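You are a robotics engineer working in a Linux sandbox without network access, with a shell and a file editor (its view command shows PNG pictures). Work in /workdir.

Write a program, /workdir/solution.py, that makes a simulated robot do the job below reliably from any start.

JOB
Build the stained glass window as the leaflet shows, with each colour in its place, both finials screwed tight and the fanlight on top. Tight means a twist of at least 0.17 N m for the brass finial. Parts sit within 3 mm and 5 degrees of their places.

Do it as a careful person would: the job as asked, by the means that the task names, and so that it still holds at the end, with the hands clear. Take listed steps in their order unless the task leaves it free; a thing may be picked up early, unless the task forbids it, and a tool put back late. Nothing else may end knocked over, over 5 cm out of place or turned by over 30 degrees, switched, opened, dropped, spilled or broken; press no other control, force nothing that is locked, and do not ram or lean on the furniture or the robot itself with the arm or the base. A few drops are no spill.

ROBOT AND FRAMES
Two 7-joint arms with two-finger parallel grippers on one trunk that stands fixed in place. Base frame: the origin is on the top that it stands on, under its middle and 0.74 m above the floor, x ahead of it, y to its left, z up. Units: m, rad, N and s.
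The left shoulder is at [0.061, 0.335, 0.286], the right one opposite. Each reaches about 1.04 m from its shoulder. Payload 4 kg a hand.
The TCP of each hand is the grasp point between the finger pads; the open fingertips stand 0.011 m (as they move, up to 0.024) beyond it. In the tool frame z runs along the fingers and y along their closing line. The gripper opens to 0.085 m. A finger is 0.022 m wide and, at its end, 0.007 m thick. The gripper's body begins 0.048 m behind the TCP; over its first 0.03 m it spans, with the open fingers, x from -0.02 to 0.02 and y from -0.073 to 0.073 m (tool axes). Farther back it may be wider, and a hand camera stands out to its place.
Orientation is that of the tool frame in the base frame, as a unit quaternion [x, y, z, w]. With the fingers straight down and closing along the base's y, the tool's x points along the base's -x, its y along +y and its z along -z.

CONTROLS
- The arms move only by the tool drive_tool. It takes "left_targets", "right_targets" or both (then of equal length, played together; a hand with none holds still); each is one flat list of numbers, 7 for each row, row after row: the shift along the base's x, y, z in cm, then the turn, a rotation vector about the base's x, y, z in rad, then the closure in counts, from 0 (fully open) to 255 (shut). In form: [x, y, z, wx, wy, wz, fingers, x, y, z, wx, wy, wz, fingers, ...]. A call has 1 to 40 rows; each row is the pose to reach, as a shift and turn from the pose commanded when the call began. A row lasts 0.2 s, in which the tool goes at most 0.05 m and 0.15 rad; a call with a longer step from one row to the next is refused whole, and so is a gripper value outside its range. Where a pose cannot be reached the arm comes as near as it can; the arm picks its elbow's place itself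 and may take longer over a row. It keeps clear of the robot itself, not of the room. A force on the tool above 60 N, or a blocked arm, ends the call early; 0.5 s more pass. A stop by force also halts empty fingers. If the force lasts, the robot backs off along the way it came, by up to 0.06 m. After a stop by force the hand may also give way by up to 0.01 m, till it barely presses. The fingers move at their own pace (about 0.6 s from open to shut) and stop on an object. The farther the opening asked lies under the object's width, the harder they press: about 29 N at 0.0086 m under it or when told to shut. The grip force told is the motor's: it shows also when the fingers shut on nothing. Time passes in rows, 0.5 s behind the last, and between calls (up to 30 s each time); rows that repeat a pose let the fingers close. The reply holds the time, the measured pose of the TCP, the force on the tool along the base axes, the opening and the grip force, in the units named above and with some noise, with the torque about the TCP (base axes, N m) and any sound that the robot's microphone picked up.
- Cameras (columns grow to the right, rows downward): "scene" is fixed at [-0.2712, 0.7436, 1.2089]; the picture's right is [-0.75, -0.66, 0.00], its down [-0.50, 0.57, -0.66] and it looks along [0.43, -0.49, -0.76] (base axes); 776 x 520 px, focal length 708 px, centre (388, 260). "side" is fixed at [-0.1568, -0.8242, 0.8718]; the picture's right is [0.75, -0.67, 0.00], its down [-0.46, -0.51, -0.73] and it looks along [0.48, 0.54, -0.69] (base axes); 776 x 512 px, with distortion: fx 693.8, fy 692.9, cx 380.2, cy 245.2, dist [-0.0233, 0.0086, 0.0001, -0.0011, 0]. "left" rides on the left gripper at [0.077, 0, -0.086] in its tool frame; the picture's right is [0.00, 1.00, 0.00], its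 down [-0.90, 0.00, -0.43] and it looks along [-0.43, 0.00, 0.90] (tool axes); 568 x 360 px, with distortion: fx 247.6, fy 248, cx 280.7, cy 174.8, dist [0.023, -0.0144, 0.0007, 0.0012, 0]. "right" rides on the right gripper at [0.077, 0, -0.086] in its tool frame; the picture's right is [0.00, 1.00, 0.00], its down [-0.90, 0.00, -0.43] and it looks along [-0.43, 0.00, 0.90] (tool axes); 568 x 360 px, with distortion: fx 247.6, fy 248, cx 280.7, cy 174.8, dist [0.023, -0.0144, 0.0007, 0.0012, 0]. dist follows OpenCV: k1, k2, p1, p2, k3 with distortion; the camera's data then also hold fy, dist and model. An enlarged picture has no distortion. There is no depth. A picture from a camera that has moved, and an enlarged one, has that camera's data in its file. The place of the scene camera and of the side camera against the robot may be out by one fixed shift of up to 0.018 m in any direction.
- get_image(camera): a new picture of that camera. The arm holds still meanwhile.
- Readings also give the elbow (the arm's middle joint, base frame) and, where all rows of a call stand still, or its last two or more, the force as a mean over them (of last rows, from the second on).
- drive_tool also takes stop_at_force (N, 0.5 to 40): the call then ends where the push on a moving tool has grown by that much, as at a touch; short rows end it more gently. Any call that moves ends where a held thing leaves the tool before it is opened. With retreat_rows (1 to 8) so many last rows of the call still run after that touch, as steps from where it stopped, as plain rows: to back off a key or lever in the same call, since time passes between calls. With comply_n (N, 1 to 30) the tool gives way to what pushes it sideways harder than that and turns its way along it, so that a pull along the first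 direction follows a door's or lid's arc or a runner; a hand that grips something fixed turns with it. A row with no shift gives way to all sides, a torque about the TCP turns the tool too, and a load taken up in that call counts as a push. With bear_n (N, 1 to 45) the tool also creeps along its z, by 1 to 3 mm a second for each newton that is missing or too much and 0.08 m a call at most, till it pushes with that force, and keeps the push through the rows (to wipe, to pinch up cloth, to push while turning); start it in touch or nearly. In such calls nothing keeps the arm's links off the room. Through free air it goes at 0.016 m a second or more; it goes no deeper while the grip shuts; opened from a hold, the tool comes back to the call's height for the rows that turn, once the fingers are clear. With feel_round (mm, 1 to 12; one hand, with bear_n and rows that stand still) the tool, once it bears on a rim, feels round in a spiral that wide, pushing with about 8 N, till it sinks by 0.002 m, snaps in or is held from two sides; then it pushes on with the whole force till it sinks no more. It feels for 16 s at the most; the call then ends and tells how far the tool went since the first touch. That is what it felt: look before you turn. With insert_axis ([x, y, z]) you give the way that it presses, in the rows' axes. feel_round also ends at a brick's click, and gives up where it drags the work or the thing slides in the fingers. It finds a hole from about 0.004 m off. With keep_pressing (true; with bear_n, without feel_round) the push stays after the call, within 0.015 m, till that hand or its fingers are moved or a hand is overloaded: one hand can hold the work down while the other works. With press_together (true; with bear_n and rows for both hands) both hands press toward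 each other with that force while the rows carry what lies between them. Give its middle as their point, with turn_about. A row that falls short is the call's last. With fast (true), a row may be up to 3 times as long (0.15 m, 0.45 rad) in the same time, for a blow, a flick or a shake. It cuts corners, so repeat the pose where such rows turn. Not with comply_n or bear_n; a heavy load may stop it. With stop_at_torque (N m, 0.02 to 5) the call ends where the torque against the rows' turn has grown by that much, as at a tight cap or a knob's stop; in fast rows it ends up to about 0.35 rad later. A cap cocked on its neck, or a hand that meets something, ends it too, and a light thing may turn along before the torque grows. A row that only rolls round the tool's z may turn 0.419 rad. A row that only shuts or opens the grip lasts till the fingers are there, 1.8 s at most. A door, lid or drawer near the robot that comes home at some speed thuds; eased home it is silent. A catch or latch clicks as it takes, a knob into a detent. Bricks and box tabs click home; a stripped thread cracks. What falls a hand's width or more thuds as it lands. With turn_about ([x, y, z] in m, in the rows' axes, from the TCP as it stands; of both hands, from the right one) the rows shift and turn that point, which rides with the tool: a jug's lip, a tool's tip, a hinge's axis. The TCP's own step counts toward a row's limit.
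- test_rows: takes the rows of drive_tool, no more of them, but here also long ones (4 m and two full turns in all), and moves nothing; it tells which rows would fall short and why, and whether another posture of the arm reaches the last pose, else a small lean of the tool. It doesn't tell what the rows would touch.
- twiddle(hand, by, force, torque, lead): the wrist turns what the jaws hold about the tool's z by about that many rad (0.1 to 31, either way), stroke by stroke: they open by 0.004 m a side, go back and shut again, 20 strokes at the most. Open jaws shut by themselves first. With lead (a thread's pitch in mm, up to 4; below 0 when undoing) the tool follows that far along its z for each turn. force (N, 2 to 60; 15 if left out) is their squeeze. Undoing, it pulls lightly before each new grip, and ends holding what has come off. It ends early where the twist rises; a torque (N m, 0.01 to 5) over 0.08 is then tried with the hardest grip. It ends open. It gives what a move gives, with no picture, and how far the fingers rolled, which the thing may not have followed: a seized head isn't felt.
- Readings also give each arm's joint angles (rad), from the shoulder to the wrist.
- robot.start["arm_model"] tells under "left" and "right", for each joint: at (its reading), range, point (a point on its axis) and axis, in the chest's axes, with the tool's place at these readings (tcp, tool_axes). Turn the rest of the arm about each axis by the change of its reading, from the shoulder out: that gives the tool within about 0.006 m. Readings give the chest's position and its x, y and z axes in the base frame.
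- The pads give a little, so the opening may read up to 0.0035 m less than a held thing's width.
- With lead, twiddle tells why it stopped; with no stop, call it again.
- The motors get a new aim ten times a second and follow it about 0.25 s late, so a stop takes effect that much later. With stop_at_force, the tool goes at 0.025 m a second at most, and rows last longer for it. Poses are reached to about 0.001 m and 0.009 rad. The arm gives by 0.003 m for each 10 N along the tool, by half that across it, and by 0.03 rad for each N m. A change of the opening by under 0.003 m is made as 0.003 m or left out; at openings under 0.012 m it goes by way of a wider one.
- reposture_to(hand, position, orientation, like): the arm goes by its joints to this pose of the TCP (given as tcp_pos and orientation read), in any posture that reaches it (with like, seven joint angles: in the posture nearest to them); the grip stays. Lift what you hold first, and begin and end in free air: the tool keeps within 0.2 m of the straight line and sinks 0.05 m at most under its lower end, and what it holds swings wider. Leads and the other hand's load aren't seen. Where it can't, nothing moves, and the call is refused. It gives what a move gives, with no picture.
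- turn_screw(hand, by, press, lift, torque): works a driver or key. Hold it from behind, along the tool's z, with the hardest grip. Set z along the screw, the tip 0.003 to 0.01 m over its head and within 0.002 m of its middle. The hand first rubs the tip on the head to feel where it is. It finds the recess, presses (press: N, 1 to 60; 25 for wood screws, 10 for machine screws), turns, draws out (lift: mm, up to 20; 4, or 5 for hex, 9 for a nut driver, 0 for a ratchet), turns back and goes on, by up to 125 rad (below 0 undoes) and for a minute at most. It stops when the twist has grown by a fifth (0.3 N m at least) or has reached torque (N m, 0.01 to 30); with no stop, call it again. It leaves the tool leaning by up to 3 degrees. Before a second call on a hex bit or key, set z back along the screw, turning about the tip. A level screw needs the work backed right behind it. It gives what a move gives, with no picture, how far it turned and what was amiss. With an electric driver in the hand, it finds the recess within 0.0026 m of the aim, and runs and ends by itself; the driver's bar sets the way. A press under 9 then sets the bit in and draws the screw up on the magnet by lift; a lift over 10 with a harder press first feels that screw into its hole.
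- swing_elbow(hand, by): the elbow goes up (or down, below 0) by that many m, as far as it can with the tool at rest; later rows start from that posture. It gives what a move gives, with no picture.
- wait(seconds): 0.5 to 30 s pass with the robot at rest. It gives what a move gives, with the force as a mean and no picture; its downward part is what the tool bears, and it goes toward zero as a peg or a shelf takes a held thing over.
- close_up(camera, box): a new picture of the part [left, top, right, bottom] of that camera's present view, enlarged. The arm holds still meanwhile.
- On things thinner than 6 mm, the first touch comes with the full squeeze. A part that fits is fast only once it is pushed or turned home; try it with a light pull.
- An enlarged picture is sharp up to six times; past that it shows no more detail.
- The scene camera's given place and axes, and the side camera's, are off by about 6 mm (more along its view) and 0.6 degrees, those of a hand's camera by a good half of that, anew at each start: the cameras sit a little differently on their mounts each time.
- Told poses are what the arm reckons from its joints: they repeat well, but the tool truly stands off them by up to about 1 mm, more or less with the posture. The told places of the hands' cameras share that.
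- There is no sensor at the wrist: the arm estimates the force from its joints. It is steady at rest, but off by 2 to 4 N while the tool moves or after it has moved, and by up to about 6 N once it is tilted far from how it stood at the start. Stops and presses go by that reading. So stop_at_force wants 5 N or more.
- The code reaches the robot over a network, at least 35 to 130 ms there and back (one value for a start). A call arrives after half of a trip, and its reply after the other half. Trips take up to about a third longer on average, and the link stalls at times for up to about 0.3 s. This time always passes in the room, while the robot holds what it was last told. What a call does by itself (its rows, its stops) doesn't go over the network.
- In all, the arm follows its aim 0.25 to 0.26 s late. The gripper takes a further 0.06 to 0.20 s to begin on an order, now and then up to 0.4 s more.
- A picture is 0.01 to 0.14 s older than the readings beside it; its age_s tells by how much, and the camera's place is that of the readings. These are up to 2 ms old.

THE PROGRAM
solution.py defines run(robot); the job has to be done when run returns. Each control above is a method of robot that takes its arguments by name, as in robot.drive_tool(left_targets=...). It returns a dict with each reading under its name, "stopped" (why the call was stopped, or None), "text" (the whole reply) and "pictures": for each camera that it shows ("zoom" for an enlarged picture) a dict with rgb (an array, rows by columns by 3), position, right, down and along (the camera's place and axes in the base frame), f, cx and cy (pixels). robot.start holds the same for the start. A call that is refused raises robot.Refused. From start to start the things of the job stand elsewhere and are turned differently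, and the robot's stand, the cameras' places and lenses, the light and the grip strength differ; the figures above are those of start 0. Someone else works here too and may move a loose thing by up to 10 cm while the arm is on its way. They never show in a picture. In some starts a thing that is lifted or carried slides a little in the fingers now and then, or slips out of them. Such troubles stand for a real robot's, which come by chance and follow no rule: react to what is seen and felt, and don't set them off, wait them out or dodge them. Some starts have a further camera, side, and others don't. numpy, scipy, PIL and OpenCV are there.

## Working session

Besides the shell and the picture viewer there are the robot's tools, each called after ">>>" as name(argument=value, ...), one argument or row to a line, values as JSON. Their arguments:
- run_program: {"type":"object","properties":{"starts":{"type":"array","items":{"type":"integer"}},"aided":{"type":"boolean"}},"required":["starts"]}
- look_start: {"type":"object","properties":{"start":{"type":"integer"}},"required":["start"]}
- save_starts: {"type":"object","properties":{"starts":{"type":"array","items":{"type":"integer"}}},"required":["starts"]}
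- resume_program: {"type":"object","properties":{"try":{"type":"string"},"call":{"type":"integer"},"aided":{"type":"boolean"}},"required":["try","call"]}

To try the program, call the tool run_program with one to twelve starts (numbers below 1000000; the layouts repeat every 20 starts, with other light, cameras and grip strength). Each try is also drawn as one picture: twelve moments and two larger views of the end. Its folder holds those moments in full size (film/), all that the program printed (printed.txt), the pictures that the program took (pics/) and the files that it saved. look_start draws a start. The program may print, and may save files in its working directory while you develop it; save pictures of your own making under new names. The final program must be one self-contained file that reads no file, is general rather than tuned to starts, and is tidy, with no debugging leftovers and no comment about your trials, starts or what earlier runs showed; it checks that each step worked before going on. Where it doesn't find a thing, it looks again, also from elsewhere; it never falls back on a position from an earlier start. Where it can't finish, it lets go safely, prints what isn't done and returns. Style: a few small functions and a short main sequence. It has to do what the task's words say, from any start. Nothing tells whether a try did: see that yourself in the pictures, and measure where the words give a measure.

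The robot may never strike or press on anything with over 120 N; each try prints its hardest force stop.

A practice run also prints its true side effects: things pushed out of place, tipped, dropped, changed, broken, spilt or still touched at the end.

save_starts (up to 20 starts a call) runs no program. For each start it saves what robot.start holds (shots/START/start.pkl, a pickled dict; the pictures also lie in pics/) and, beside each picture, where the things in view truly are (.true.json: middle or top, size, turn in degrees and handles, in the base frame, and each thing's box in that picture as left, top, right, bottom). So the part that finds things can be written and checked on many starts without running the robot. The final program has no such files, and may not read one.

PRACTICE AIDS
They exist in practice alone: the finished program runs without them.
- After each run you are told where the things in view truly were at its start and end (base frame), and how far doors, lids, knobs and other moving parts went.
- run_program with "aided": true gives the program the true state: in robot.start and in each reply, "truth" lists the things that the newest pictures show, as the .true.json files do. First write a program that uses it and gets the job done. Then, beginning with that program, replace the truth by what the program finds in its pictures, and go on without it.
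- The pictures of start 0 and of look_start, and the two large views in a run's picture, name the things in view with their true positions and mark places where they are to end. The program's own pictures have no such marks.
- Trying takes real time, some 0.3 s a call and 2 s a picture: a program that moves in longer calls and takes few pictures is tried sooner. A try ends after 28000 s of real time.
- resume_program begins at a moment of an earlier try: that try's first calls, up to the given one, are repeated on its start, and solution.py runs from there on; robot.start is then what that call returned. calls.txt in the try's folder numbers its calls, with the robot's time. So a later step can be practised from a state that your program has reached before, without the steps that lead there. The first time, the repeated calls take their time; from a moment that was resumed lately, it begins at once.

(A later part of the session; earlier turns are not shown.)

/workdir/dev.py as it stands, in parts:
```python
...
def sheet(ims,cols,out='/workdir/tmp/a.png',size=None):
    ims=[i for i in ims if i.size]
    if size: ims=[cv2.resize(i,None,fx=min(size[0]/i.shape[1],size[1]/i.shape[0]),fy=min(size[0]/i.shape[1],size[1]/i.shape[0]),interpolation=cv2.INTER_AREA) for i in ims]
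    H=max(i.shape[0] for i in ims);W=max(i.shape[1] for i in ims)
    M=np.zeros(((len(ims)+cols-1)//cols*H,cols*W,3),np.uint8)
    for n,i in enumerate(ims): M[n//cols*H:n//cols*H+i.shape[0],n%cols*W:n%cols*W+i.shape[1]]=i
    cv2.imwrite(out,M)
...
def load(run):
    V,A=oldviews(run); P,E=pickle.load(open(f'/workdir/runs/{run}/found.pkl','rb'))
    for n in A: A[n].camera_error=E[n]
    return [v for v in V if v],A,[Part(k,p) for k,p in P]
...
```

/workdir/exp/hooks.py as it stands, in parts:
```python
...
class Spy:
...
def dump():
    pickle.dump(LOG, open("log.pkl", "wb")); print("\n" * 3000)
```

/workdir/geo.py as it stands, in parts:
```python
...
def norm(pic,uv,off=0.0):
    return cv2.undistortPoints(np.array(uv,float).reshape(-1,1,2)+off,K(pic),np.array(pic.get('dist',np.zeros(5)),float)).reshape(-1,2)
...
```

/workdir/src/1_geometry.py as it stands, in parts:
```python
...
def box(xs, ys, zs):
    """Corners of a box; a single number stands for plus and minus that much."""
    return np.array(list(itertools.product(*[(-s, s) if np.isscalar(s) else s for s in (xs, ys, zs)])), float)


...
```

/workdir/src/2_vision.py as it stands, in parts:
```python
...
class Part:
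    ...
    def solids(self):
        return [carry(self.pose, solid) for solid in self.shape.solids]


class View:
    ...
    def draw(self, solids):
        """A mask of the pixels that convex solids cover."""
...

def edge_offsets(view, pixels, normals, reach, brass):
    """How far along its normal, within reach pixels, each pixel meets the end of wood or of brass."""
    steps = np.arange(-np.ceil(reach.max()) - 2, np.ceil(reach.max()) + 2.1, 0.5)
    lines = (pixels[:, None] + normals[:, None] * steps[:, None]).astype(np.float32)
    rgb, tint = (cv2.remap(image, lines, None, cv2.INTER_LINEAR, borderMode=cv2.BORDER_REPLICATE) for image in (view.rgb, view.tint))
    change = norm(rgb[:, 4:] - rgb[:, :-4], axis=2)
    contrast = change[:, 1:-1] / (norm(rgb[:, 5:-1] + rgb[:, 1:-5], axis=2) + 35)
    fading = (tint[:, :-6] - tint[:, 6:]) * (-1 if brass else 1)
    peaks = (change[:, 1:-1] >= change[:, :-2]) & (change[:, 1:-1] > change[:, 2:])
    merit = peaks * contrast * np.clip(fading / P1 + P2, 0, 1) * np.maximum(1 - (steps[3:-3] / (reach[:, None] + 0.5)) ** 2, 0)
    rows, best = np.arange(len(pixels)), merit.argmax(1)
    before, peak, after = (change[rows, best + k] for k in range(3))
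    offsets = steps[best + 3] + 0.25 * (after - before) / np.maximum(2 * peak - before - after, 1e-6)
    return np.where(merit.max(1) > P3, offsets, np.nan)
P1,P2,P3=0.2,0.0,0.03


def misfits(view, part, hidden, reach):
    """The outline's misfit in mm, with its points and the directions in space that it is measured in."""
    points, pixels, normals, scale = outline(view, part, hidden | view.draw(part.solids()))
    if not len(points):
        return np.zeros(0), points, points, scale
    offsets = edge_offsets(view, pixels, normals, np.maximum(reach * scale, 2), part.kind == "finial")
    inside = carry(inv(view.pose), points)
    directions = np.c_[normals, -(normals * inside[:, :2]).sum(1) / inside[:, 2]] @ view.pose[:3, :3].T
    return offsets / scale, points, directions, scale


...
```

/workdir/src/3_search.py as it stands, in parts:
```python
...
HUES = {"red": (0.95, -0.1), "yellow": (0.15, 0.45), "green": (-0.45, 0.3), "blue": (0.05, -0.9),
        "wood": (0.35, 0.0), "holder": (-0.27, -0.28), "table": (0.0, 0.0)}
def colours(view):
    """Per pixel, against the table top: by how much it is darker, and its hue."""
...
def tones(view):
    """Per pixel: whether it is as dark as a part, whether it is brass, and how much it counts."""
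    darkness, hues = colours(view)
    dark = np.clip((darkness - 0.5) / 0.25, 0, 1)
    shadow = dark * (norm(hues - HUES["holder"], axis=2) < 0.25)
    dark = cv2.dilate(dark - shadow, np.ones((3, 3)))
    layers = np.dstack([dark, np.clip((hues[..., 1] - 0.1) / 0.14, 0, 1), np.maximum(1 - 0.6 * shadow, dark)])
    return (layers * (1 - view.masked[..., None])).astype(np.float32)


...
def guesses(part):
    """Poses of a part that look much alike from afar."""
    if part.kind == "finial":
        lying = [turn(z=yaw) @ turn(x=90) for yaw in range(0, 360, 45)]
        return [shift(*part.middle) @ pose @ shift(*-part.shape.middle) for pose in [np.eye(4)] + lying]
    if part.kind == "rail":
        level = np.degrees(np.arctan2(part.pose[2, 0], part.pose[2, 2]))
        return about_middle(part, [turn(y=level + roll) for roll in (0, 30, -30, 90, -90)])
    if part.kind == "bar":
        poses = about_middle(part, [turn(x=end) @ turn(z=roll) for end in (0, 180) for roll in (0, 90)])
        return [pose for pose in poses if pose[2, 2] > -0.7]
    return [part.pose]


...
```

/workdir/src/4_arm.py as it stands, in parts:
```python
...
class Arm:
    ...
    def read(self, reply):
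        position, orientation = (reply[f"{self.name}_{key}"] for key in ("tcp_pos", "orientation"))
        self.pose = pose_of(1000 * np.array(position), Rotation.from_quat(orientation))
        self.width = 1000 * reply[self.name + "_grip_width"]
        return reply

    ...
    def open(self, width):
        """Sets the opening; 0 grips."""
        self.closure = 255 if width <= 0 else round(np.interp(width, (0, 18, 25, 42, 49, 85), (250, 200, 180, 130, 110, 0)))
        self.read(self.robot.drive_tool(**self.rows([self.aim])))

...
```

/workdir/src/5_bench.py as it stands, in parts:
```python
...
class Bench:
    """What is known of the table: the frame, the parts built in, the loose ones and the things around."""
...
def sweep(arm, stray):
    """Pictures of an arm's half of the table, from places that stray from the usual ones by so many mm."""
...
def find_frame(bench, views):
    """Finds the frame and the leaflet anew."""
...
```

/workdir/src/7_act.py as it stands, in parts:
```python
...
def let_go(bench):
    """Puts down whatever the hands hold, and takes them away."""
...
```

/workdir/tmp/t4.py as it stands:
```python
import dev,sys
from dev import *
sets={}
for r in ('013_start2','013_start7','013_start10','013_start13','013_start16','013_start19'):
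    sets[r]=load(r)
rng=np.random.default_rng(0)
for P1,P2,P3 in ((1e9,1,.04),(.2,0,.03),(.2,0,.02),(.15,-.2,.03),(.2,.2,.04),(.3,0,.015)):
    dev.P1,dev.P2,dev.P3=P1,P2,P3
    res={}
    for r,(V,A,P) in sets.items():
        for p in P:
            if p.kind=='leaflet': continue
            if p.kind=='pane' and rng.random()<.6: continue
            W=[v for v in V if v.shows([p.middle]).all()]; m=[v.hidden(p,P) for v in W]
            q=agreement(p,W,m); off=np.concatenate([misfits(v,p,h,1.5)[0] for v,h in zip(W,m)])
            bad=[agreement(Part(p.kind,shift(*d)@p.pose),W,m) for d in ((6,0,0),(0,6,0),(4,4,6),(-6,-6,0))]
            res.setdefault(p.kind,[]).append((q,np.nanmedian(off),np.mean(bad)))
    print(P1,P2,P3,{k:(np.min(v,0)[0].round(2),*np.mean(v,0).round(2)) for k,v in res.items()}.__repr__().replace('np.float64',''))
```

View /workdir/tmp/a.png

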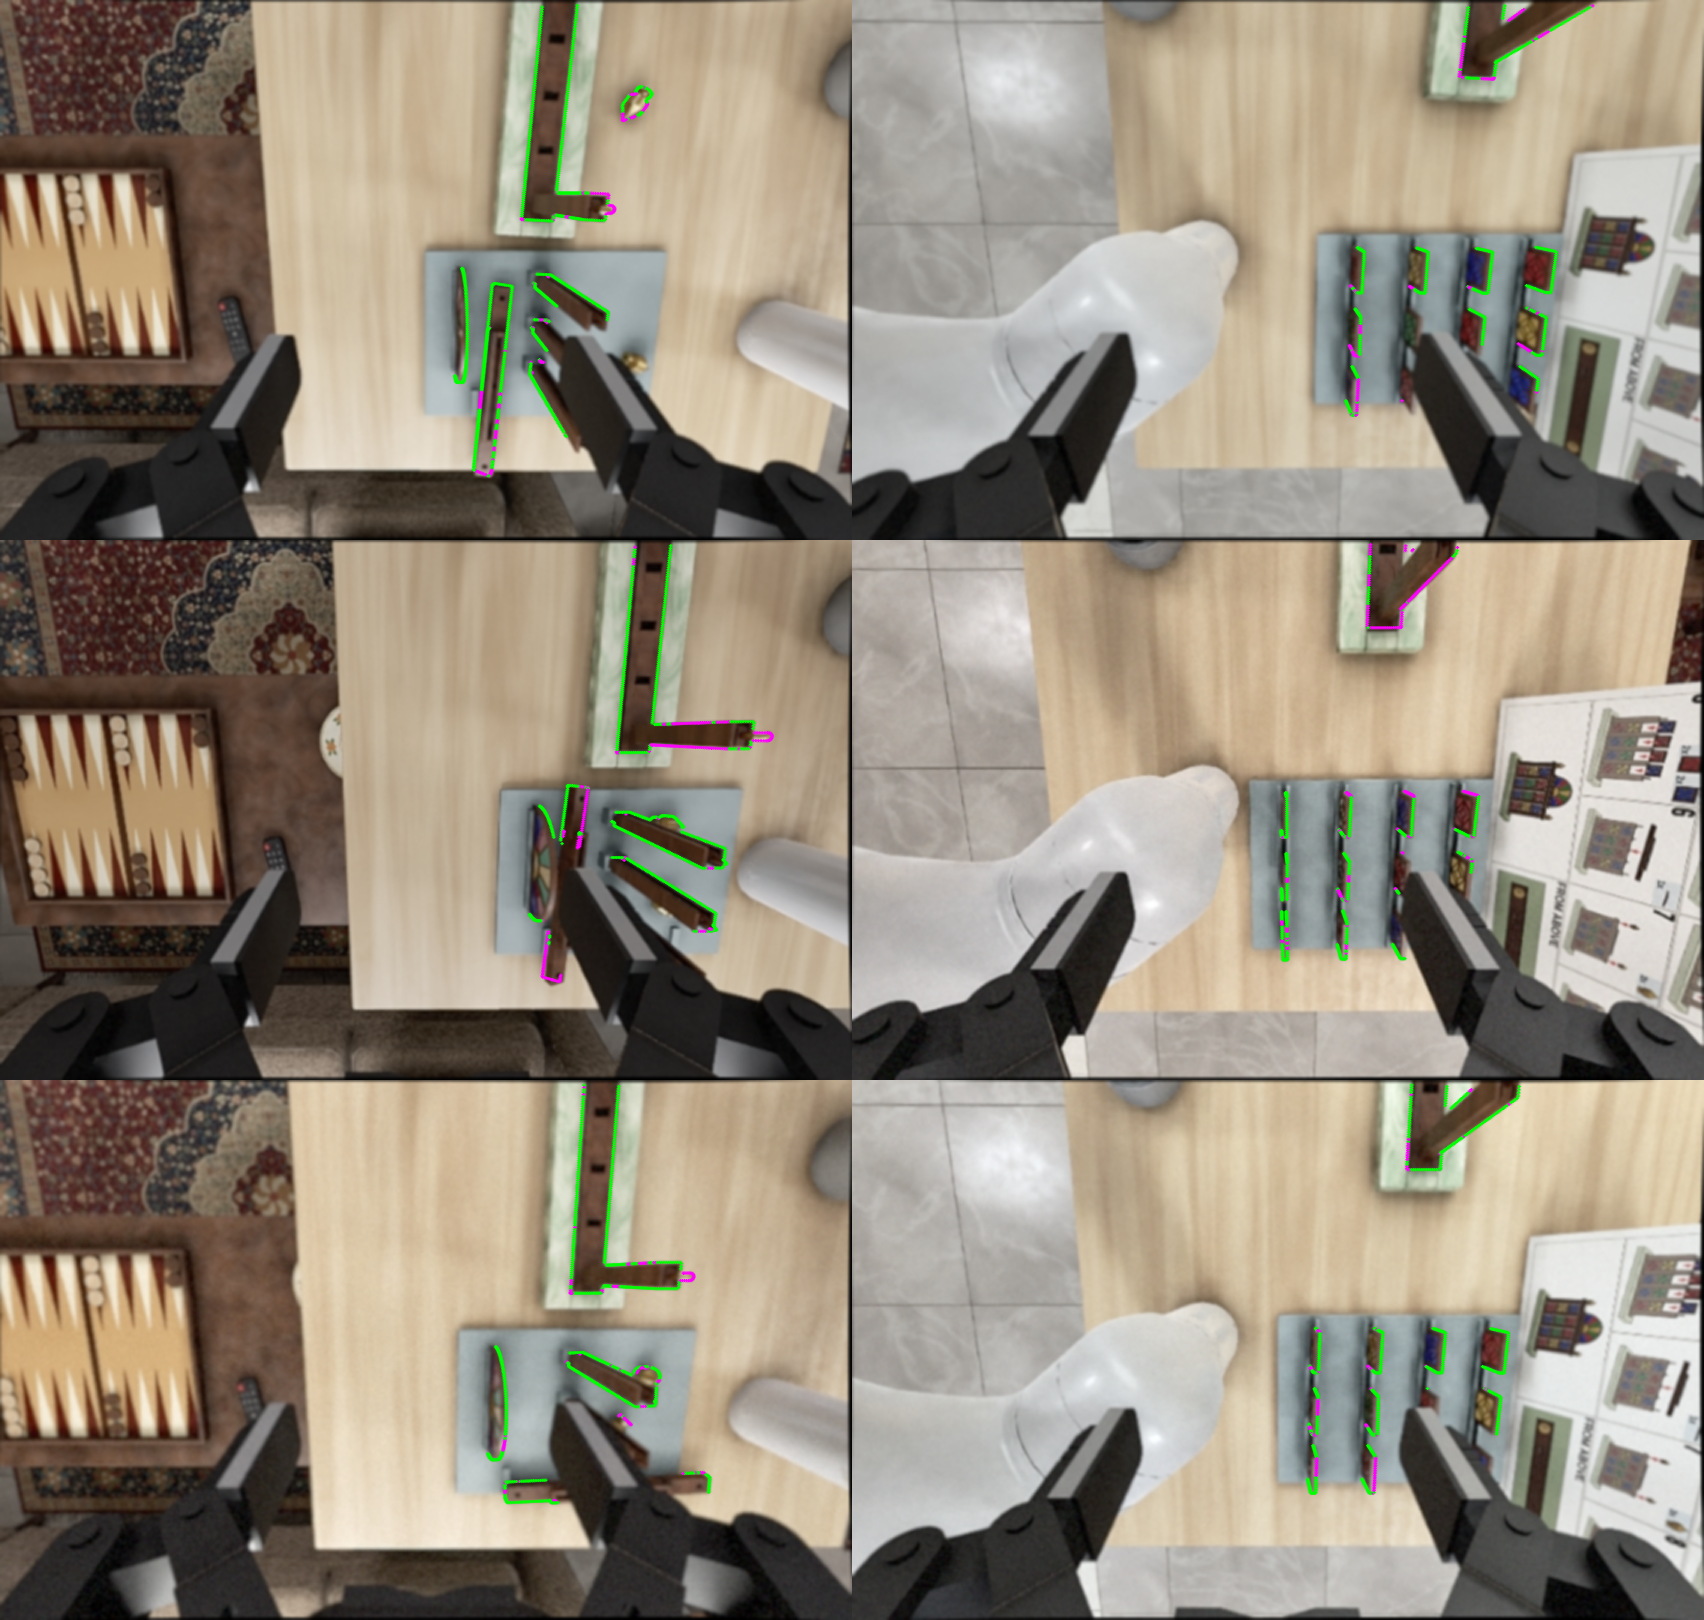

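```bash
cd /workdir && python3 - <<'EOF'
s=open('src/2_vision.py').read()
a=s.index('def edge_offsets'); b=s.index('def misfits')
s=s[:a]+'''def edge_offsets(view, pixels, normals, reach, brass):
    """How far along its normal, within reach pixels, each pixel meets the end of wood or of brass."""
    steps = np.arange(-np.ceil(reach.max()) - 2.5, np.ceil(reach.max()) + 2.6, 0.5)
    lines = (pixels[:, None] + normals[:, None] * steps[:, None]).astype(np.float32)
    rgb, tint = (cv2.remap(image, lines, None, cv2.INTER_LINEAR, borderMode=cv2.BORDER_REPLICATE) for image in (view.rgb, view.tint))
    change = norm(rgb[:, 5:-1] - rgb[:, 1:-5], axis=2)
    inner, outer = rgb[:, 2:-6], rgb[:, 6:-2]
    contrast = change[:, 1:-1] / (norm(inner + outer, axis=2) + 35)
    fading = (tint[:, :-8] - tint[:, 8:]) * (-1 if brass else 1)
    likely = np.clip(fading / P1 + P2 * (outer[..., 2] > inner[..., 2]), 0, 1)
    peaks = (change[:, 1:-1] >= change[:, :-2]) & (change[:, 1:-1] > change[:, 2:])
    merit = peaks * contrast * likely * np.maximum(1 - (steps[4:-4] / (reach[:, None] + 0.5)) ** 2, 0)
    rows, best = np.arange(len(pixels)), merit.argmax(1)
    before, peak, after = (change[rows, best + k] for k in range(3))
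    offsets = steps[best + 4] + 0.25 * (after - before) / np.maximum(2 * peak - before - after, 1e-6)
    return np.where(merit.max(1) > P3, offsets, np.nan)
P1,P2,P3=0.2,0.2,0.03


'''+s[b:]
open('src/2_vision.py','w').write(s)
s=open('src/3_search.py').read()
s=s.replace('''    shadow = dark * (norm(hues - HUES["holder"], axis=2) < 0.25)
    dark = cv2.dilate(dark - shadow, np.ones((3, 3)))
    layers = np.dstack([dark, np.clip((hues[..., 1] - 0.1) / 0.14, 0, 1), np.maximum(1 - 0.6 * shadow, dark)])
''','''    tint = hues[..., 0] - hues[..., 1]
    shadow = dark * np.clip(2 - np.abs(tint) / 0.07, 0, 1)
    dark = cv2.dilate(dark - shadow, np.ones((3, 3)))
    brass = np.clip(np.minimum(hues[..., 1] - 0.1, -tint) / 0.14, 0, 1)
    layers = np.dstack([dark, brass, np.maximum(1 - 0.6 * shadow, dark)])
''')
s=s.replace("for end in (0, 180) for roll in (0, 90)])","for end in (0, 180) for roll in (0, 45, 90, 135)])")
open('src/3_search.py','w').write(s)
EOF
sed -i 's/for P1,P2,P3 in .*/for P1,P2,P3 in ((1e9,1,.04),(.2,0,.03),(.2,0,.02),(.2,.1,.03),(.2,.2,.03),(.2,.3,.04)):/' tmp/t4.py; ./py tmp/t4.py
cat > exp/surv.py <<'EOF'
def run(robot):
    try:
        b = Bench(Spy(robot)); let_go(b)
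        views = [view for arm in b.arms for view in sweep(arm, 0)]
        find_frame(b, views)
    except Exception: traceback.print_exc(file=__import__("sys").stdout)
    finally: dump()
EOF
./mk surv
```

```text
1000000000.0 1 0.04 {'frame': ((0.61), (0.86), (-0.31), (0.28)), 'fanlight': ((0.74), (0.82), (-0.03), (0.24)), 'pane': ((0.57), (0.75), (-0.08), (0.27)), 'finial': ((0.5), (0.68), (0.18), (0.22)), 'bar': ((0.7), (0.8), (-0.26), (0.23)), 'rail': ((0.64), (0.75), (0.08), (0.26))}
0.2 0 0.03 {'frame': ((0.53), (0.74), (-0.33), (0.25)), 'fanlight': ((0.79), (0.84), (-0.03), (0.19)), 'pane': ((0.61), (0.77), (-0.05), (0.24)), 'finial': ((0.47), (0.62), (-0.03), (0.2)), 'bar': ((0.72), (0.8), (-0.24), (0.21)), 'rail': ((0.61), (0.73), (0.06), (0.26))}
0.2 0 0.02 {'frame': ((0.54), (0.75), (-0.33), (0.26)), 'fanlight': ((0.81), (0.85), (-0.03), (0.2)), 'pane': ((0.61), (0.78), (-0.05), (0.25)), 'finial': ((0.49), (0.65), (-0.03), (0.21)), 'bar': ((0.76), (0.83), (-0.24), (0.22)), 'rail': ((0.65), (0.74), (0.07), (0.27))}
0.2 0.1 0.03 {'frame': ((0.55), (0.77), (-0.33), (0.26)), 'fanlight': ((0.8), (0.84), (-0.03), (0.2)), 'pane': ((0.65), (0.79), (-0.06), (0.25)), 'finial': ((0.48), (0.65), (-0.0), (0.2)), 'bar': ((0.74), (0.82), (-0.24), (0.21)), 'rail': ((0.63), (0.74), (0.06), (0.27))}
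0.2 0.2 0.03 {'frame': ((0.56), (0.79), (-0.32), (0.26)), 'fanlight': ((0.81), (0.85), (-0.03), (0.21)), 'pane': ((0.62), (0.79), (-0.06), (0.26)), 'finial': ((0.51), (0.67), (0.02), (0.21)), 'bar': ((0.75), (0.83), (-0.24), (0.22)), 'rail': ((0.64), (0.75), (0.07), (0.27))}
0.2 0.3 0.04 {'frame': ((0.57), (0.79), (-0.32), (0.26)), 'fanlight': ((0.81), (0.85), (-0.03), (0.2)), 'pane': ((0.61), (0.78), (-0.05), (0.25)), 'finial': ((0.51), (0.66), (0.03), (0.21)), 'bar': ((0.73), (0.82), (-0.24), (0.22)), 'rail': ((0.64), (0.74), (0.06), (0.27))}
```

>>> run_program(
  starts=[0,3,4,5,6,8,9,11,12,14,15,17],
  aided=true,
)

```text
start 0: the simulator could not run this start; take another

start 3: the program ran to its end; ended at 151 s after 92 calls; force stops 0; side effects: none; picture: runs/016_start3/film.png
truly, at the start (base frame, m): orosi window frame middle [0.38, 0.02, 0.103], turned -90.0 degrees; grooved bar middle [0.39, 0.37, 0.102], turned -90.0 degrees; grooved bar middle [0.39, 0.31, 0.102], turned -90.0 degrees; grooved bar middle [0.39, 0.25, 0.102], turned -90.0 degrees; red pane middle [0.405, -0.42, 0.033], turned -90.0 degrees; blue pane middle [0.405, -0.5, 0.033], turned -90.0 degrees; blue pane middle [0.48, -0.5, 0.033], turned -90.0 degrees; red pane middle [0.48, -0.34, 0.033], turned -90.0 degrees; yellow pane middle [0.33, -0.34, 0.033], turned -90.0 degrees; green pane middle [0.255, -0.42, 0.033], turned -90.0 degrees; green pane middle [0.33, -0.42, 0.033], turned -90.0 degrees; yellow pane middle [0.48, -0.42, 0.033], turned -90.0 degrees; blue pane middle [0.405, -0.34, 0.033], turned -90.0 degrees; red pane middle [0.255, -0.34, 0.033], turned -90.0 degrees; red pane middle [0.33, -0.5, 0.033], turned -90.0 degrees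; blue pane middle [0.254, -0.5, 0.033], turned -90.0 degrees
truly, at the end (base frame, m): orosi window frame middle [0.38, 0.02, 0.103], turned -90.0 degrees; grooved bar middle [0.39, 0.37, 0.102], turned -90.0 degrees; grooved bar middle [0.39, 0.31, 0.102], turned -90.0 degrees; grooved bar middle [0.39, 0.25, 0.102], turned -90.0 degrees; red pane middle [0.405, -0.42, 0.033], turned -90.0 degrees; blue pane middle [0.405, -0.5, 0.033], turned -90.0 degrees; blue pane middle [0.48, -0.5, 0.033], turned -90.0 degrees; red pane middle [0.48, -0.34, 0.033], turned -90.0 degrees; yellow pane middle [0.33, -0.34, 0.033], turned -90.0 degrees; green pane middle [0.255, -0.42, 0.033], turned -90.0 degrees; green pane middle [0.33, -0.42, 0.033], turned -90.0 degrees; yellow pane middle [0.48, -0.42, 0.033], turned -90.0 degrees; blue pane middle [0.405, -0.34, 0.033], turned -90.0 degrees; red pane middle [0.255, -0.34, 0.033], turned -90.0 degrees; red pane middle [0.33, -0.5, 0.033], turned -90.0 degrees; blue pane middle [0.254, -0.5, 0.033], turned -90.0 degrees

start 4: the simulator could not run this start; take another

start 5: the program ran to its end; ended at 131 s after 92 calls; force stops 0; side effects: none; picture: runs/016_start5/film.png
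truly, at the start (base frame, m): orosi window frame middle [0.38, 0.02, 0.103], turned -90.0 degrees; grooved bar middle [0.39, 0.37, 0.102], turned -90.0 degrees; grooved bar middle [0.39, 0.31, 0.102], turned -90.0 degrees; grooved bar middle [0.39, 0.25, 0.102], turned -90.0 degrees; red pane middle [0.405, -0.42, 0.033], turned -90.0 degrees; blue pane middle [0.405, -0.5, 0.033], turned -90.0 degrees; blue pane middle [0.48, -0.5, 0.033], turned -90.0 degrees; red pane middle [0.48, -0.34, 0.033], turned -90.0 degrees; yellow pane middle [0.33, -0.34, 0.033], turned -90.0 degrees; green pane middle [0.255, -0.42, 0.033], turned -90.0 degrees; green pane middle [0.33, -0.42, 0.033], turned -90.0 degrees; yellow pane middle [0.48, -0.42, 0.033], turned -90.0 degrees; blue pane middle [0.405, -0.34, 0.033], turned -90.0 degrees; red pane middle [0.255, -0.34, 0.033], turned -90.0 degrees; red pane middle [0.33, -0.5, 0.033], turned -90.0 degrees; blue pane middle [0.254, -0.5, 0.033], turned -90.0 degrees
truly, at the end (base frame, m): orosi window frame middle [0.38, 0.02, 0.103], turned -90.0 degrees; grooved bar middle [0.39, 0.37, 0.102], turned -90.0 degrees; grooved bar middle [0.39, 0.31, 0.102], turned -90.0 degrees; grooved bar middle [0.39, 0.25, 0.102], turned -90.0 degrees; red pane middle [0.405, -0.42, 0.033], turned -90.0 degrees; blue pane middle [0.405, -0.5, 0.033], turned -90.0 degrees; blue pane middle [0.48, -0.5, 0.033], turned -90.0 degrees; red pane middle [0.48, -0.34, 0.033], turned -90.0 degrees; yellow pane middle [0.33, -0.34, 0.033], turned -90.0 degrees; green pane middle [0.255, -0.42, 0.033], turned -90.0 degrees; green pane middle [0.33, -0.42, 0.033], turned -90.0 degrees; yellow pane middle [0.48, -0.42, 0.033], turned -90.0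 degrees; blue pane middle [0.405, -0.34, 0.033], turned -90.0 degrees; red pane middle [0.255, -0.34, 0.033], turned -90.0 degrees; red pane middle [0.33, -0.5, 0.033], turned -90.0 degrees; blue pane middle [0.254, -0.5, 0.033], turned -90.0 degrees

start 6: the program ran to its end; ended at 139 s after 92 calls; force stops 0; side effects: none; picture: runs/016_start6/film.png
truly, at the start (base frame, m): orosi window frame middle [0.38, 0.02, 0.103], turned -90.0 degrees; grooved bar middle [0.39, 0.37, 0.102], turned -90.0 degrees; grooved bar middle [0.39, 0.31, 0.102], turned -90.0 degrees; grooved bar middle [0.39, 0.25, 0.102], turned -90.0 degrees; red pane middle [0.405, -0.42, 0.033], turned -90.0 degrees; blue pane middle [0.405, -0.5, 0.033], turned -90.0 degrees; blue pane middle [0.48, -0.5, 0.033], turned -90.0 degrees; red pane middle [0.48, -0.34, 0.033], turned -90.0 degrees; yellow pane middle [0.33, -0.34, 0.033], turned -90.0 degrees; green pane middle [0.255, -0.42, 0.033], turned -90.0 degrees; green pane middle [0.33, -0.42, 0.033], turned -90.0 degrees; yellow pane middle [0.48, -0.42, 0.033], turned -90.0 degrees; blue pane middle [0.405, -0.34, 0.033], turned -90.0 degrees; red pane middle [0.255, -0.34, 0.033], turned -90.0 degrees; red pane middle [0.33, -0.5, 0.033], turned -90.0 degrees; blue pane middle [0.255, -0.5, 0.033], turned -90.0 degrees
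truly, at the end (base frame, m): orosi window frame middle [0.38, 0.02, 0.103], turned -90.0 degrees; grooved bar middle [0.39, 0.37, 0.102], turned -90.0 degrees; grooved bar middle [0.39, 0.31, 0.102], turned -90.0 degrees; grooved bar middle [0.39, 0.25, 0.102], turned -90.0 degrees; red pane middle [0.405, -0.42, 0.033], turned -90.0 degrees; blue pane middle [0.405, -0.5, 0.033], turned -90.0 degrees; blue pane middle [0.48, -0.5, 0.033], turned -90.0 degrees; red pane middle [0.48, -0.34, 0.033], turned -90.0 degrees; yellow pane middle [0.33, -0.34, 0.033], turned -90.0 degrees; green pane middle [0.255, -0.42, 0.033], turned -90.0 degrees; green pane middle [0.33, -0.42, 0.033], turned -90.0 degrees; yellow pane middle [0.48, -0.42, 0.033], turned -90.0 degrees; blue pane middle [0.405, -0.34, 0.033], turned -90.0 degrees; red pane middle [0.255, -0.34, 0.033], turned -90.0 degrees; red pane middle [0.33, -0.5, 0.033], turned -90.0 degrees; blue pane middle [0.255, -0.5, 0.033], turned -90.0 degrees

start 8: the program ran to its end; ended at 141 s after 92 calls; force stops 0; side effects: none; picture: runs/016_start8/film.png
truly, at the start (base frame, m): orosi window frame middle [0.391, 0.026, 0.103], turned -91.0 degrees; grooved bar middle [0.39, 0.37, 0.102], turned -90.0 degrees; grooved bar middle [0.39, 0.31, 0.102], turned -90.0 degrees; grooved bar middle [0.39, 0.25, 0.102], turned -90.0 degrees; red pane middle [0.405, -0.42, 0.033], turned -90.0 degrees; blue pane middle [0.405, -0.5, 0.033], turned -90.0 degrees; blue pane middle [0.48, -0.5, 0.033], turned -90.0 degrees; red pane middle [0.48, -0.34, 0.033], turned -90.0 degrees; yellow pane middle [0.33, -0.34, 0.033], turned -90.0 degrees; green pane middle [0.255, -0.42, 0.033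], turned -90.0 degrees; green pane middle [0.33, -0.42, 0.033], turned -90.0 degrees; yellow pane middle [0.48, -0.42, 0.033], turned -90.0 degrees; blue pane middle [0.405, -0.34, 0.033], turned -90.0 degrees; red pane middle [0.255, -0.34, 0.033], turned -90.0 degrees; red pane middle [0.33, -0.5, 0.033], turned -90.0 degrees; blue pane middle [0.254, -0.5, 0.033], turned -90.0 degrees
truly, at the end (base frame, m): orosi window frame middle [0.391, 0.026, 0.103], turned -91.0 degrees; grooved bar middle [0.39, 0.37, 0.102], turned -90.0 degrees; grooved bar middle [0.39, 0.31, 0.102], turned -90.0 degrees; grooved bar middle [0.39, 0.25, 0.102], turned -90.0 degrees; red pane middle [0.405, -0.42, 0.033], turned -90.0 degrees; blue pane middle [0.405, -0.5, 0.033], turned -90.0 degrees; blue pane middle [0.48, -0.5, 0.033], turned -90.0 degrees; red pane middle [0.48, -0.34, 0.033], turned -90.0 degrees; yellow pane middle [0.33, -0.34, 0.033], turned -90.0 degrees; green pane middle [0.255, -0.42, 0.033], turned -90.0 degrees; green pane middle [0.33, -0.42, 0.033], turned -90.0 degrees; yellow pane middle [0.48, -0.42, 0.033], turned -90.0 degrees; blue pane middle [0.405, -0.34, 0.033], turned -90.0 degrees; red pane middle [0.255, -0.34, 0.033], turned -90.0 degrees; red pane middle [0.33, -0.5, 0.033], turned -90.0 degrees; blue pane middle [0.254, -0.5, 0.033], turned -90.0 degrees

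start 9: the simulator could not run this start; take another

start 11: the simulator could not run this start; take another

start 12: the simulator could not run this start; take another

start 14: the simulator could not run this start; take another

start 15: the simulator could not run this start; take another

start 17: the simulator could not run this start; take another
```

```bash
cd /workdir; for d in runs/016*; do echo $d; grep -v '^$' $d/printed.txt | cut -c1-200; done
```

```text
runs/016_start0
runs/016_start11
runs/016_start12
#79 t=104 calibrated left 0.84 [-1.49  0.19 -0.28 -0.19  0.08 -0.13] [380.45  19.75   0.03  -0.01   0.02  -0.07]
runs/016_start14
#79 t=111 calibrated left 0.86 [-2.42 -0.54 -4.75 -0.33 -0.05 -0.06] [379.42  19.86   0.02  -0.01  -0.    -0.02]
runs/016_start15
#79 t=105 calibrated left 0.25 [ 2.35 -2.89 -0.78 -0.35 -0.6   0.18] [383.43 126.62   0.03   0.01   0.    -2.67]
runs/016_start17
#79 t=111 calibrated left 0.87 [-2.74 -1.99 -7.61  0.28 -0.19 -0.14] [381.5   19.63  -0.02  -0.02  -0.04   0.08]
runs/016_start3
#79 t=115 calibrated left 0.22 [ 5.22 -0.17 -1.24  0.25 -1.01 -0.14] [382.96 128.4    0.    -0.     0.01  -2.16]
#91 t=141     drive_tool  ['right hand out of reach, approached as far as the arm can: row 4 (row 4: joint 6 at its end (1 is at the shoulder); short by 0.02 m and 0.0 rad)']
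#92 t=151 calibrated right 0.27 [ 6.72  6.3   1.01  0.75 -1.12  0.1 ] [381.71 126.04   0.    -0.     0.02  -1.79]
Traceback (most recent call last):
  File "solution.py", line 1116, in run
    find_frame(b, views)
    ~~~~~~~~~~^^^^^^^^^^
  File "solution.py", line 723, in find_frame
    raise Mishap("the frame is not found")
<run_path>.Mishap: the frame is not found
runs/016_start4
runs/016_start5
#79 t=99 calibrated left 0.2 [-2.17  0.96  2.86  0.07  0.07  0.14] [387.12 126.34   0.02   0.01   0.    -2.5 ]
#91 t=121     drive_tool  ['right hand out of reach, approached as far as the arm can: row 4 (row 4: joint 6 at its end (1 is at the shoulder); short by 0.023 m and 0.0 rad)']
#92 t=131 calibrated right 0.23 [-0.09 -0.33 -4.92 -0.09 -0.47  0.04] [384.56 128.8    0.01   0.01   0.01  -2.28]
Traceback (most recent call last):
  File "solution.py", line 1116, in run
    find_frame(b, views)
    ~~~~~~~~~~^^^^^^^^^^
  File "solution.py", line 723, in find_frame
    raise Mishap("the frame is not found")
<run_path>.Mishap: the frame is not found
runs/016_start6
#79 t=106 calibrated left 0.22 [-1.56  0.65 -3.04 -0.23  0.05  0.15] [385.11 124.7    0.02  -0.     0.01  -2.44]
#91 t=129     drive_tool  ['right hand out of reach, approached as far as the arm can: row 4 (row 4: joint 6 at its end (1 is at the shoulder); short by 0.02 m and 0.0 rad)']
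#92 t=139 calibrated right 0.3 [ 6.21  7.3  -3.85  0.98 -1.27  0.35] [383.13 125.2    0.01  -0.     0.01  -1.72]
Traceback (most recent call last):
  File "solution.py", line 1116, in run
    find_frame(b, views)
    ~~~~~~~~~~^^^^^^^^^^
  File "solution.py", line 723, in find_frame
    raise Mishap("the frame is not found")
<run_path>.Mishap: the frame is not found
runs/016_start8
#79 t=109 calibrated left 0.86 [ 2.83 -0.77 -3.79  0.04  0.05 -0.13] [390.99  26.58  -0.01   0.01   0.    -0.85]
#92 t=141 calibrated right 0.85 [ 0.31  1.4  -6.51 -0.28 -0.14 -0.23] [391.16  26.34   0.11   0.04   0.01  -0.92]
runs/016_start9
#2 t=3     drive_tool  ['left hand out of reach, approached as far as the arm can: row 4 (row 4: joint 6 at its end (1 is at the shoulder); short by 0.013 m and 0.0 rad)']
```

```bash
cd /workdir && free -m; dmesg 2>/dev/null | tail -5; cat /sys/fs/cgroup/memory.events /sys/fs/cgroup/memory.peak /sys/fs/cgroup/memory.max 2>/dev/null; ps aux --sort=-rss | head -8 | cut -c1-200; ls -la --time-style=full-iso runs/016_start0 runs/016_start12 runs/016_start3 runs/016_start9; tail -3 runs/016_start12/calls.txt; df -h /workdir /tmp; du -sh runs
```

```text
               total        used        free      shared  buff/cache   available
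Mem:            3984         354        3548          13         302        3629
Swap:              0           0           0
USER       PID %CPU %MEM    VSZ   RSS TTY      STAT START   TIME COMMAND
root         1  0.4  0.3  65724 13612 ?        S<Ll 07:24   0:41 /process_api --firecracker-init --addr 0.0.0.0:2024 --max-ws-buffer-size 32768 --block-local-connections --log-vsock-port 5002 --contro
agent     4853  0.0  0.1   7112  4232 ?        R    09:45   0:00 ps aux --sort=-rss
agent      446  0.0  0.0   6168  3644 ?        Ss   07:24   0:00 bash /dev/fd/3
agent     4855  0.0  0.0   7696  3400 ?        S    09:45   0:00 cut -c1-200
agent     4846  0.0  0.0   6168  3380 ?        S    09:45   0:00 bash /dev/fd/3
agent     4854  0.0  0.0   7696  3288 ?        S    09:45   0:00 head -8
runs/016_start0:
total 72
drwxr-xr-x  4 agent agent  4096 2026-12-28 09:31:54.595171538 +0000 .
drwxr-xr-x 45 agent agent  4096 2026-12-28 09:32:17.127172362 +0000 ..
drwxr-xr-x  2 agent agent  4096 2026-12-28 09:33:45.355175586 +0000 .link
drwxr-xr-x  2 agent agent  4096 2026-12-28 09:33:37.283995045 +0000 pics
-rw-r--r--  1 agent agent     0 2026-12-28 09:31:54.534346379 +0000 printed.txt
-rw-r--r--  1 agent agent 57041 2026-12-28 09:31:54.095291396 +0000 solution.py

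runs/016_start12:
total 76
drwxr-xr-x  4 agent agent  4096 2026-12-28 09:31:38.871170963 +0000 .
drwxr-xr-x 45 agent agent  4096 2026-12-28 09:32:17.127172362 +0000 ..
drwxr-xr-x  2 agent agent  4096 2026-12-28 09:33:45.355175586 +0000 .link
drwxr-xr-x  2 agent agent  4096 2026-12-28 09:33:37.994464213 +0000 pics
-rw-r--r--  1 agent agent   113 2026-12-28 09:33:21.443174712 +0000 printed.txt
-rw-r--r--  1 agent agent 57041 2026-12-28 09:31:38.339229315 +0000 solution.py

runs/016_start3:
total 18816
drwxr-xr-x  4 agent agent     4096 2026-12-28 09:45:40.287201716 +0000 .
drwxr-xr-x 45 agent agent     4096 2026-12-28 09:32:17.127172362 +0000 ..
-rw-r--r--  1 agent agent     1903 1970-01-01 00:00:00.000000000 +0000 calls.txt
drwxr-xr-x  2 agent agent     4096 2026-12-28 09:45:40.223201714 +0000 film
-rw-r--r--  1 agent agent  1920116 1970-01-01 00:00:00.000000000 +0000 film.png
-rw-r--r--  1 agent agent 17260934 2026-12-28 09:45:30.971201376 +0000 log.pkl
drwxr-xr-x  2 agent agent     4096 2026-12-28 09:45:20.639200998 +0000 pics
-rw-r--r--  1 agent agent     3659 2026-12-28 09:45:30.971201376 +0000 printed.txt
-rw-r--r--  1 agent agent    57041 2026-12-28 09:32:14.997414230 +0000 solution.py

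runs/016_start9:
total 76
drwxr-xr-x  4 agent agent  4096 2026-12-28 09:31:55.395171567 +0000 .
drwxr-xr-x 45 agent agent  4096 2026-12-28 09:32:17.127172362 +0000 ..
drwxr-xr-x  2 agent agent  4096 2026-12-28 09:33:45.443175589 +0000 .link
drwxr-xr-x  2 agent agent  4096 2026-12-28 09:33:37.394405508 +0000 pics
-rw-r--r--  1 agent agent   172 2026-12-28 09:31:57.776148436 +0000 printed.txt
-rw-r--r--  1 agent agent 57041 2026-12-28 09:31:54.631092104 +0000 solution.py
Filesystem      Size  Used Avail Use% Mounted on
/dev/vda        252G  2.9G   79G   4% /
/dev/vda        252G  2.9G   79G   4% /
1.3G	runstail: cannot open 'runs/016_start12/calls.txt' for reading: No such file or directory
```

View /workdir/tmp/a.png

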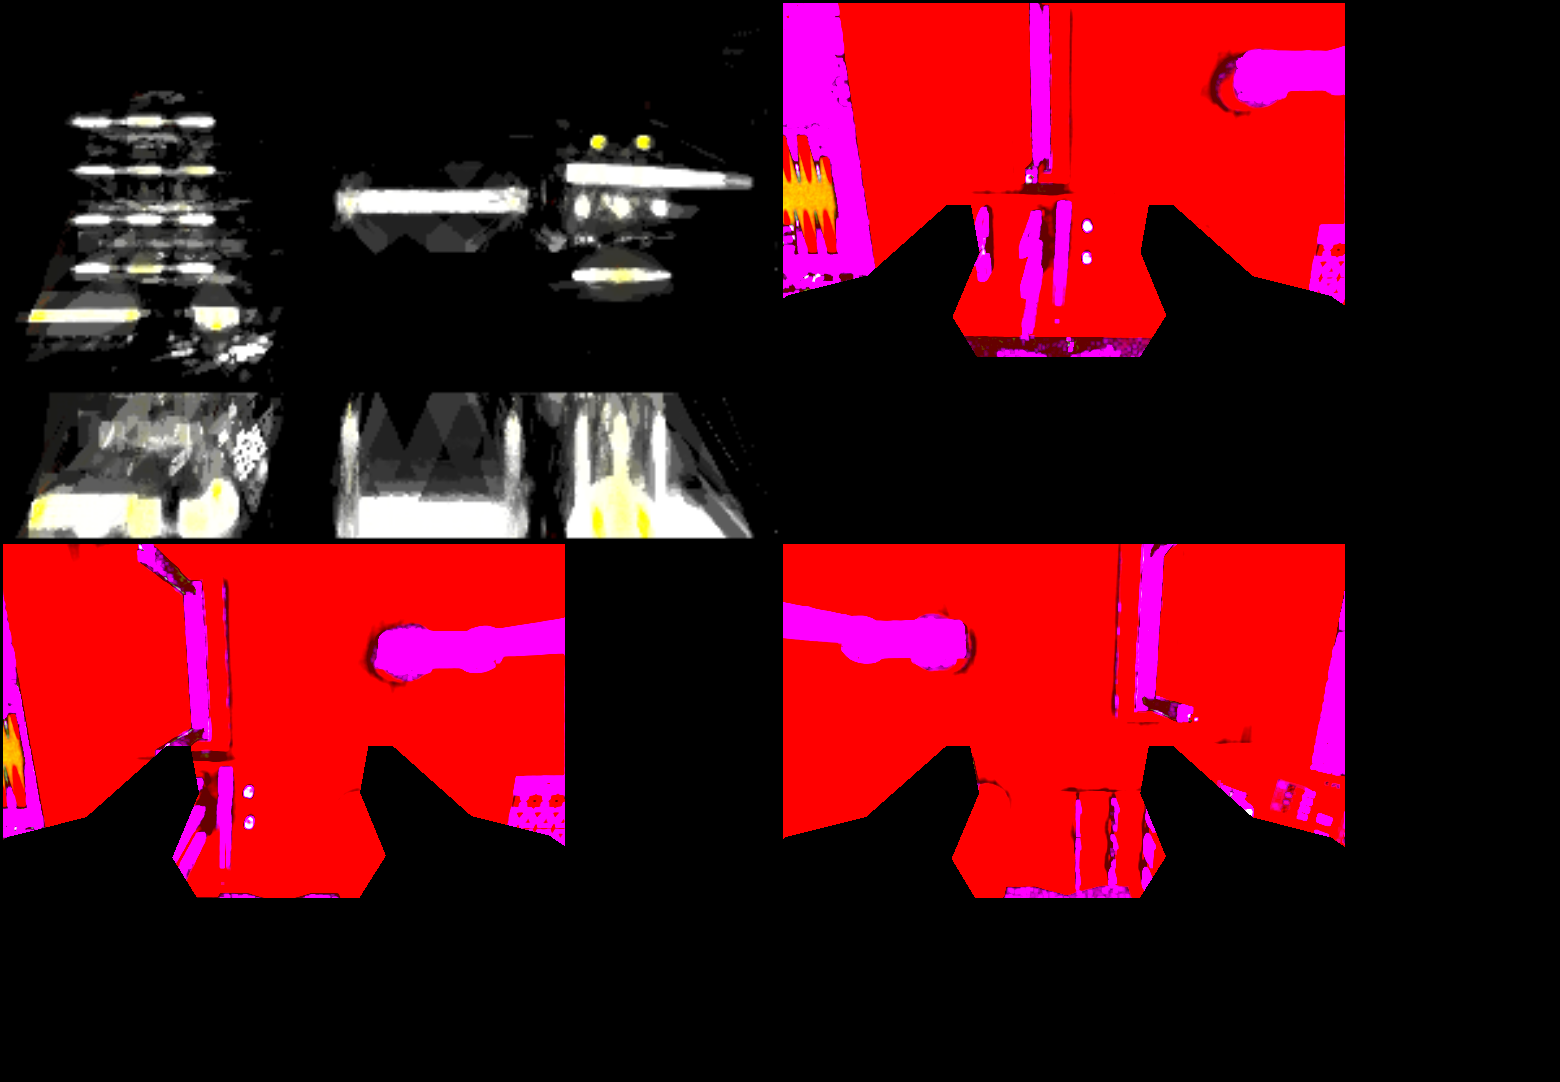

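```bash
cd /workdir && cat > tmp/f4.py <<'EOF'
from dev import *
ims=[]
for r in ('013_start2','013_start7','013_start10','013_start13','013_start16','013_start19'):
    V,A,P=load(r)
    H=np.zeros((400,400,3),np.float32)
    for v in V[:18]:
        d,h=colours(v)
        wood=cv2.erode(v.draw([s for p in P if p.kind in('frame','bar','rail') for s in p.solids()]),np.ones((3,3)))&(1-v.masked)&(1-v.draw([s for p in P if p.kind in('fanlight','finial') for s in p.solids()]))
        allp=cv2.dilate(v.draw([s for p in P for s in p.solids()]),np.ones((5,5)))
        ground=v.draw([box((170,560),(-480,440),(0,))])&(1-allp)&(1-v.masked)&(d>.5)
        brass=cv2.erode(v.draw([s for p in P if p.kind=='finial' for s in p.solids()]),np.ones((3,3)))&(1-v.masked)&(1-v.draw([s for p in P if p.kind!='finial' for s in p.solids()]))
        for c,m in ((2,wood),(0,ground),(1,brass)):
            x=h[m>0]; H[...,c]+=np.histogram2d(-x[:,1],x[:,0],400,((-1,1),(-1,1)))[0]
    H=cv2.GaussianBlur(H,(0,0),2); H=(255*(H/H.max((0,1)))**.4).astype(np.uint8)
    for k in range(0,400,40): H[k,::4]=255;H[::4,k]=255
    H[200]=128;H[:,200]=128
    ims.append(H)
sheet(ims,3)
EOF
./py tmp/f4.py
```

```text
(no output)
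```

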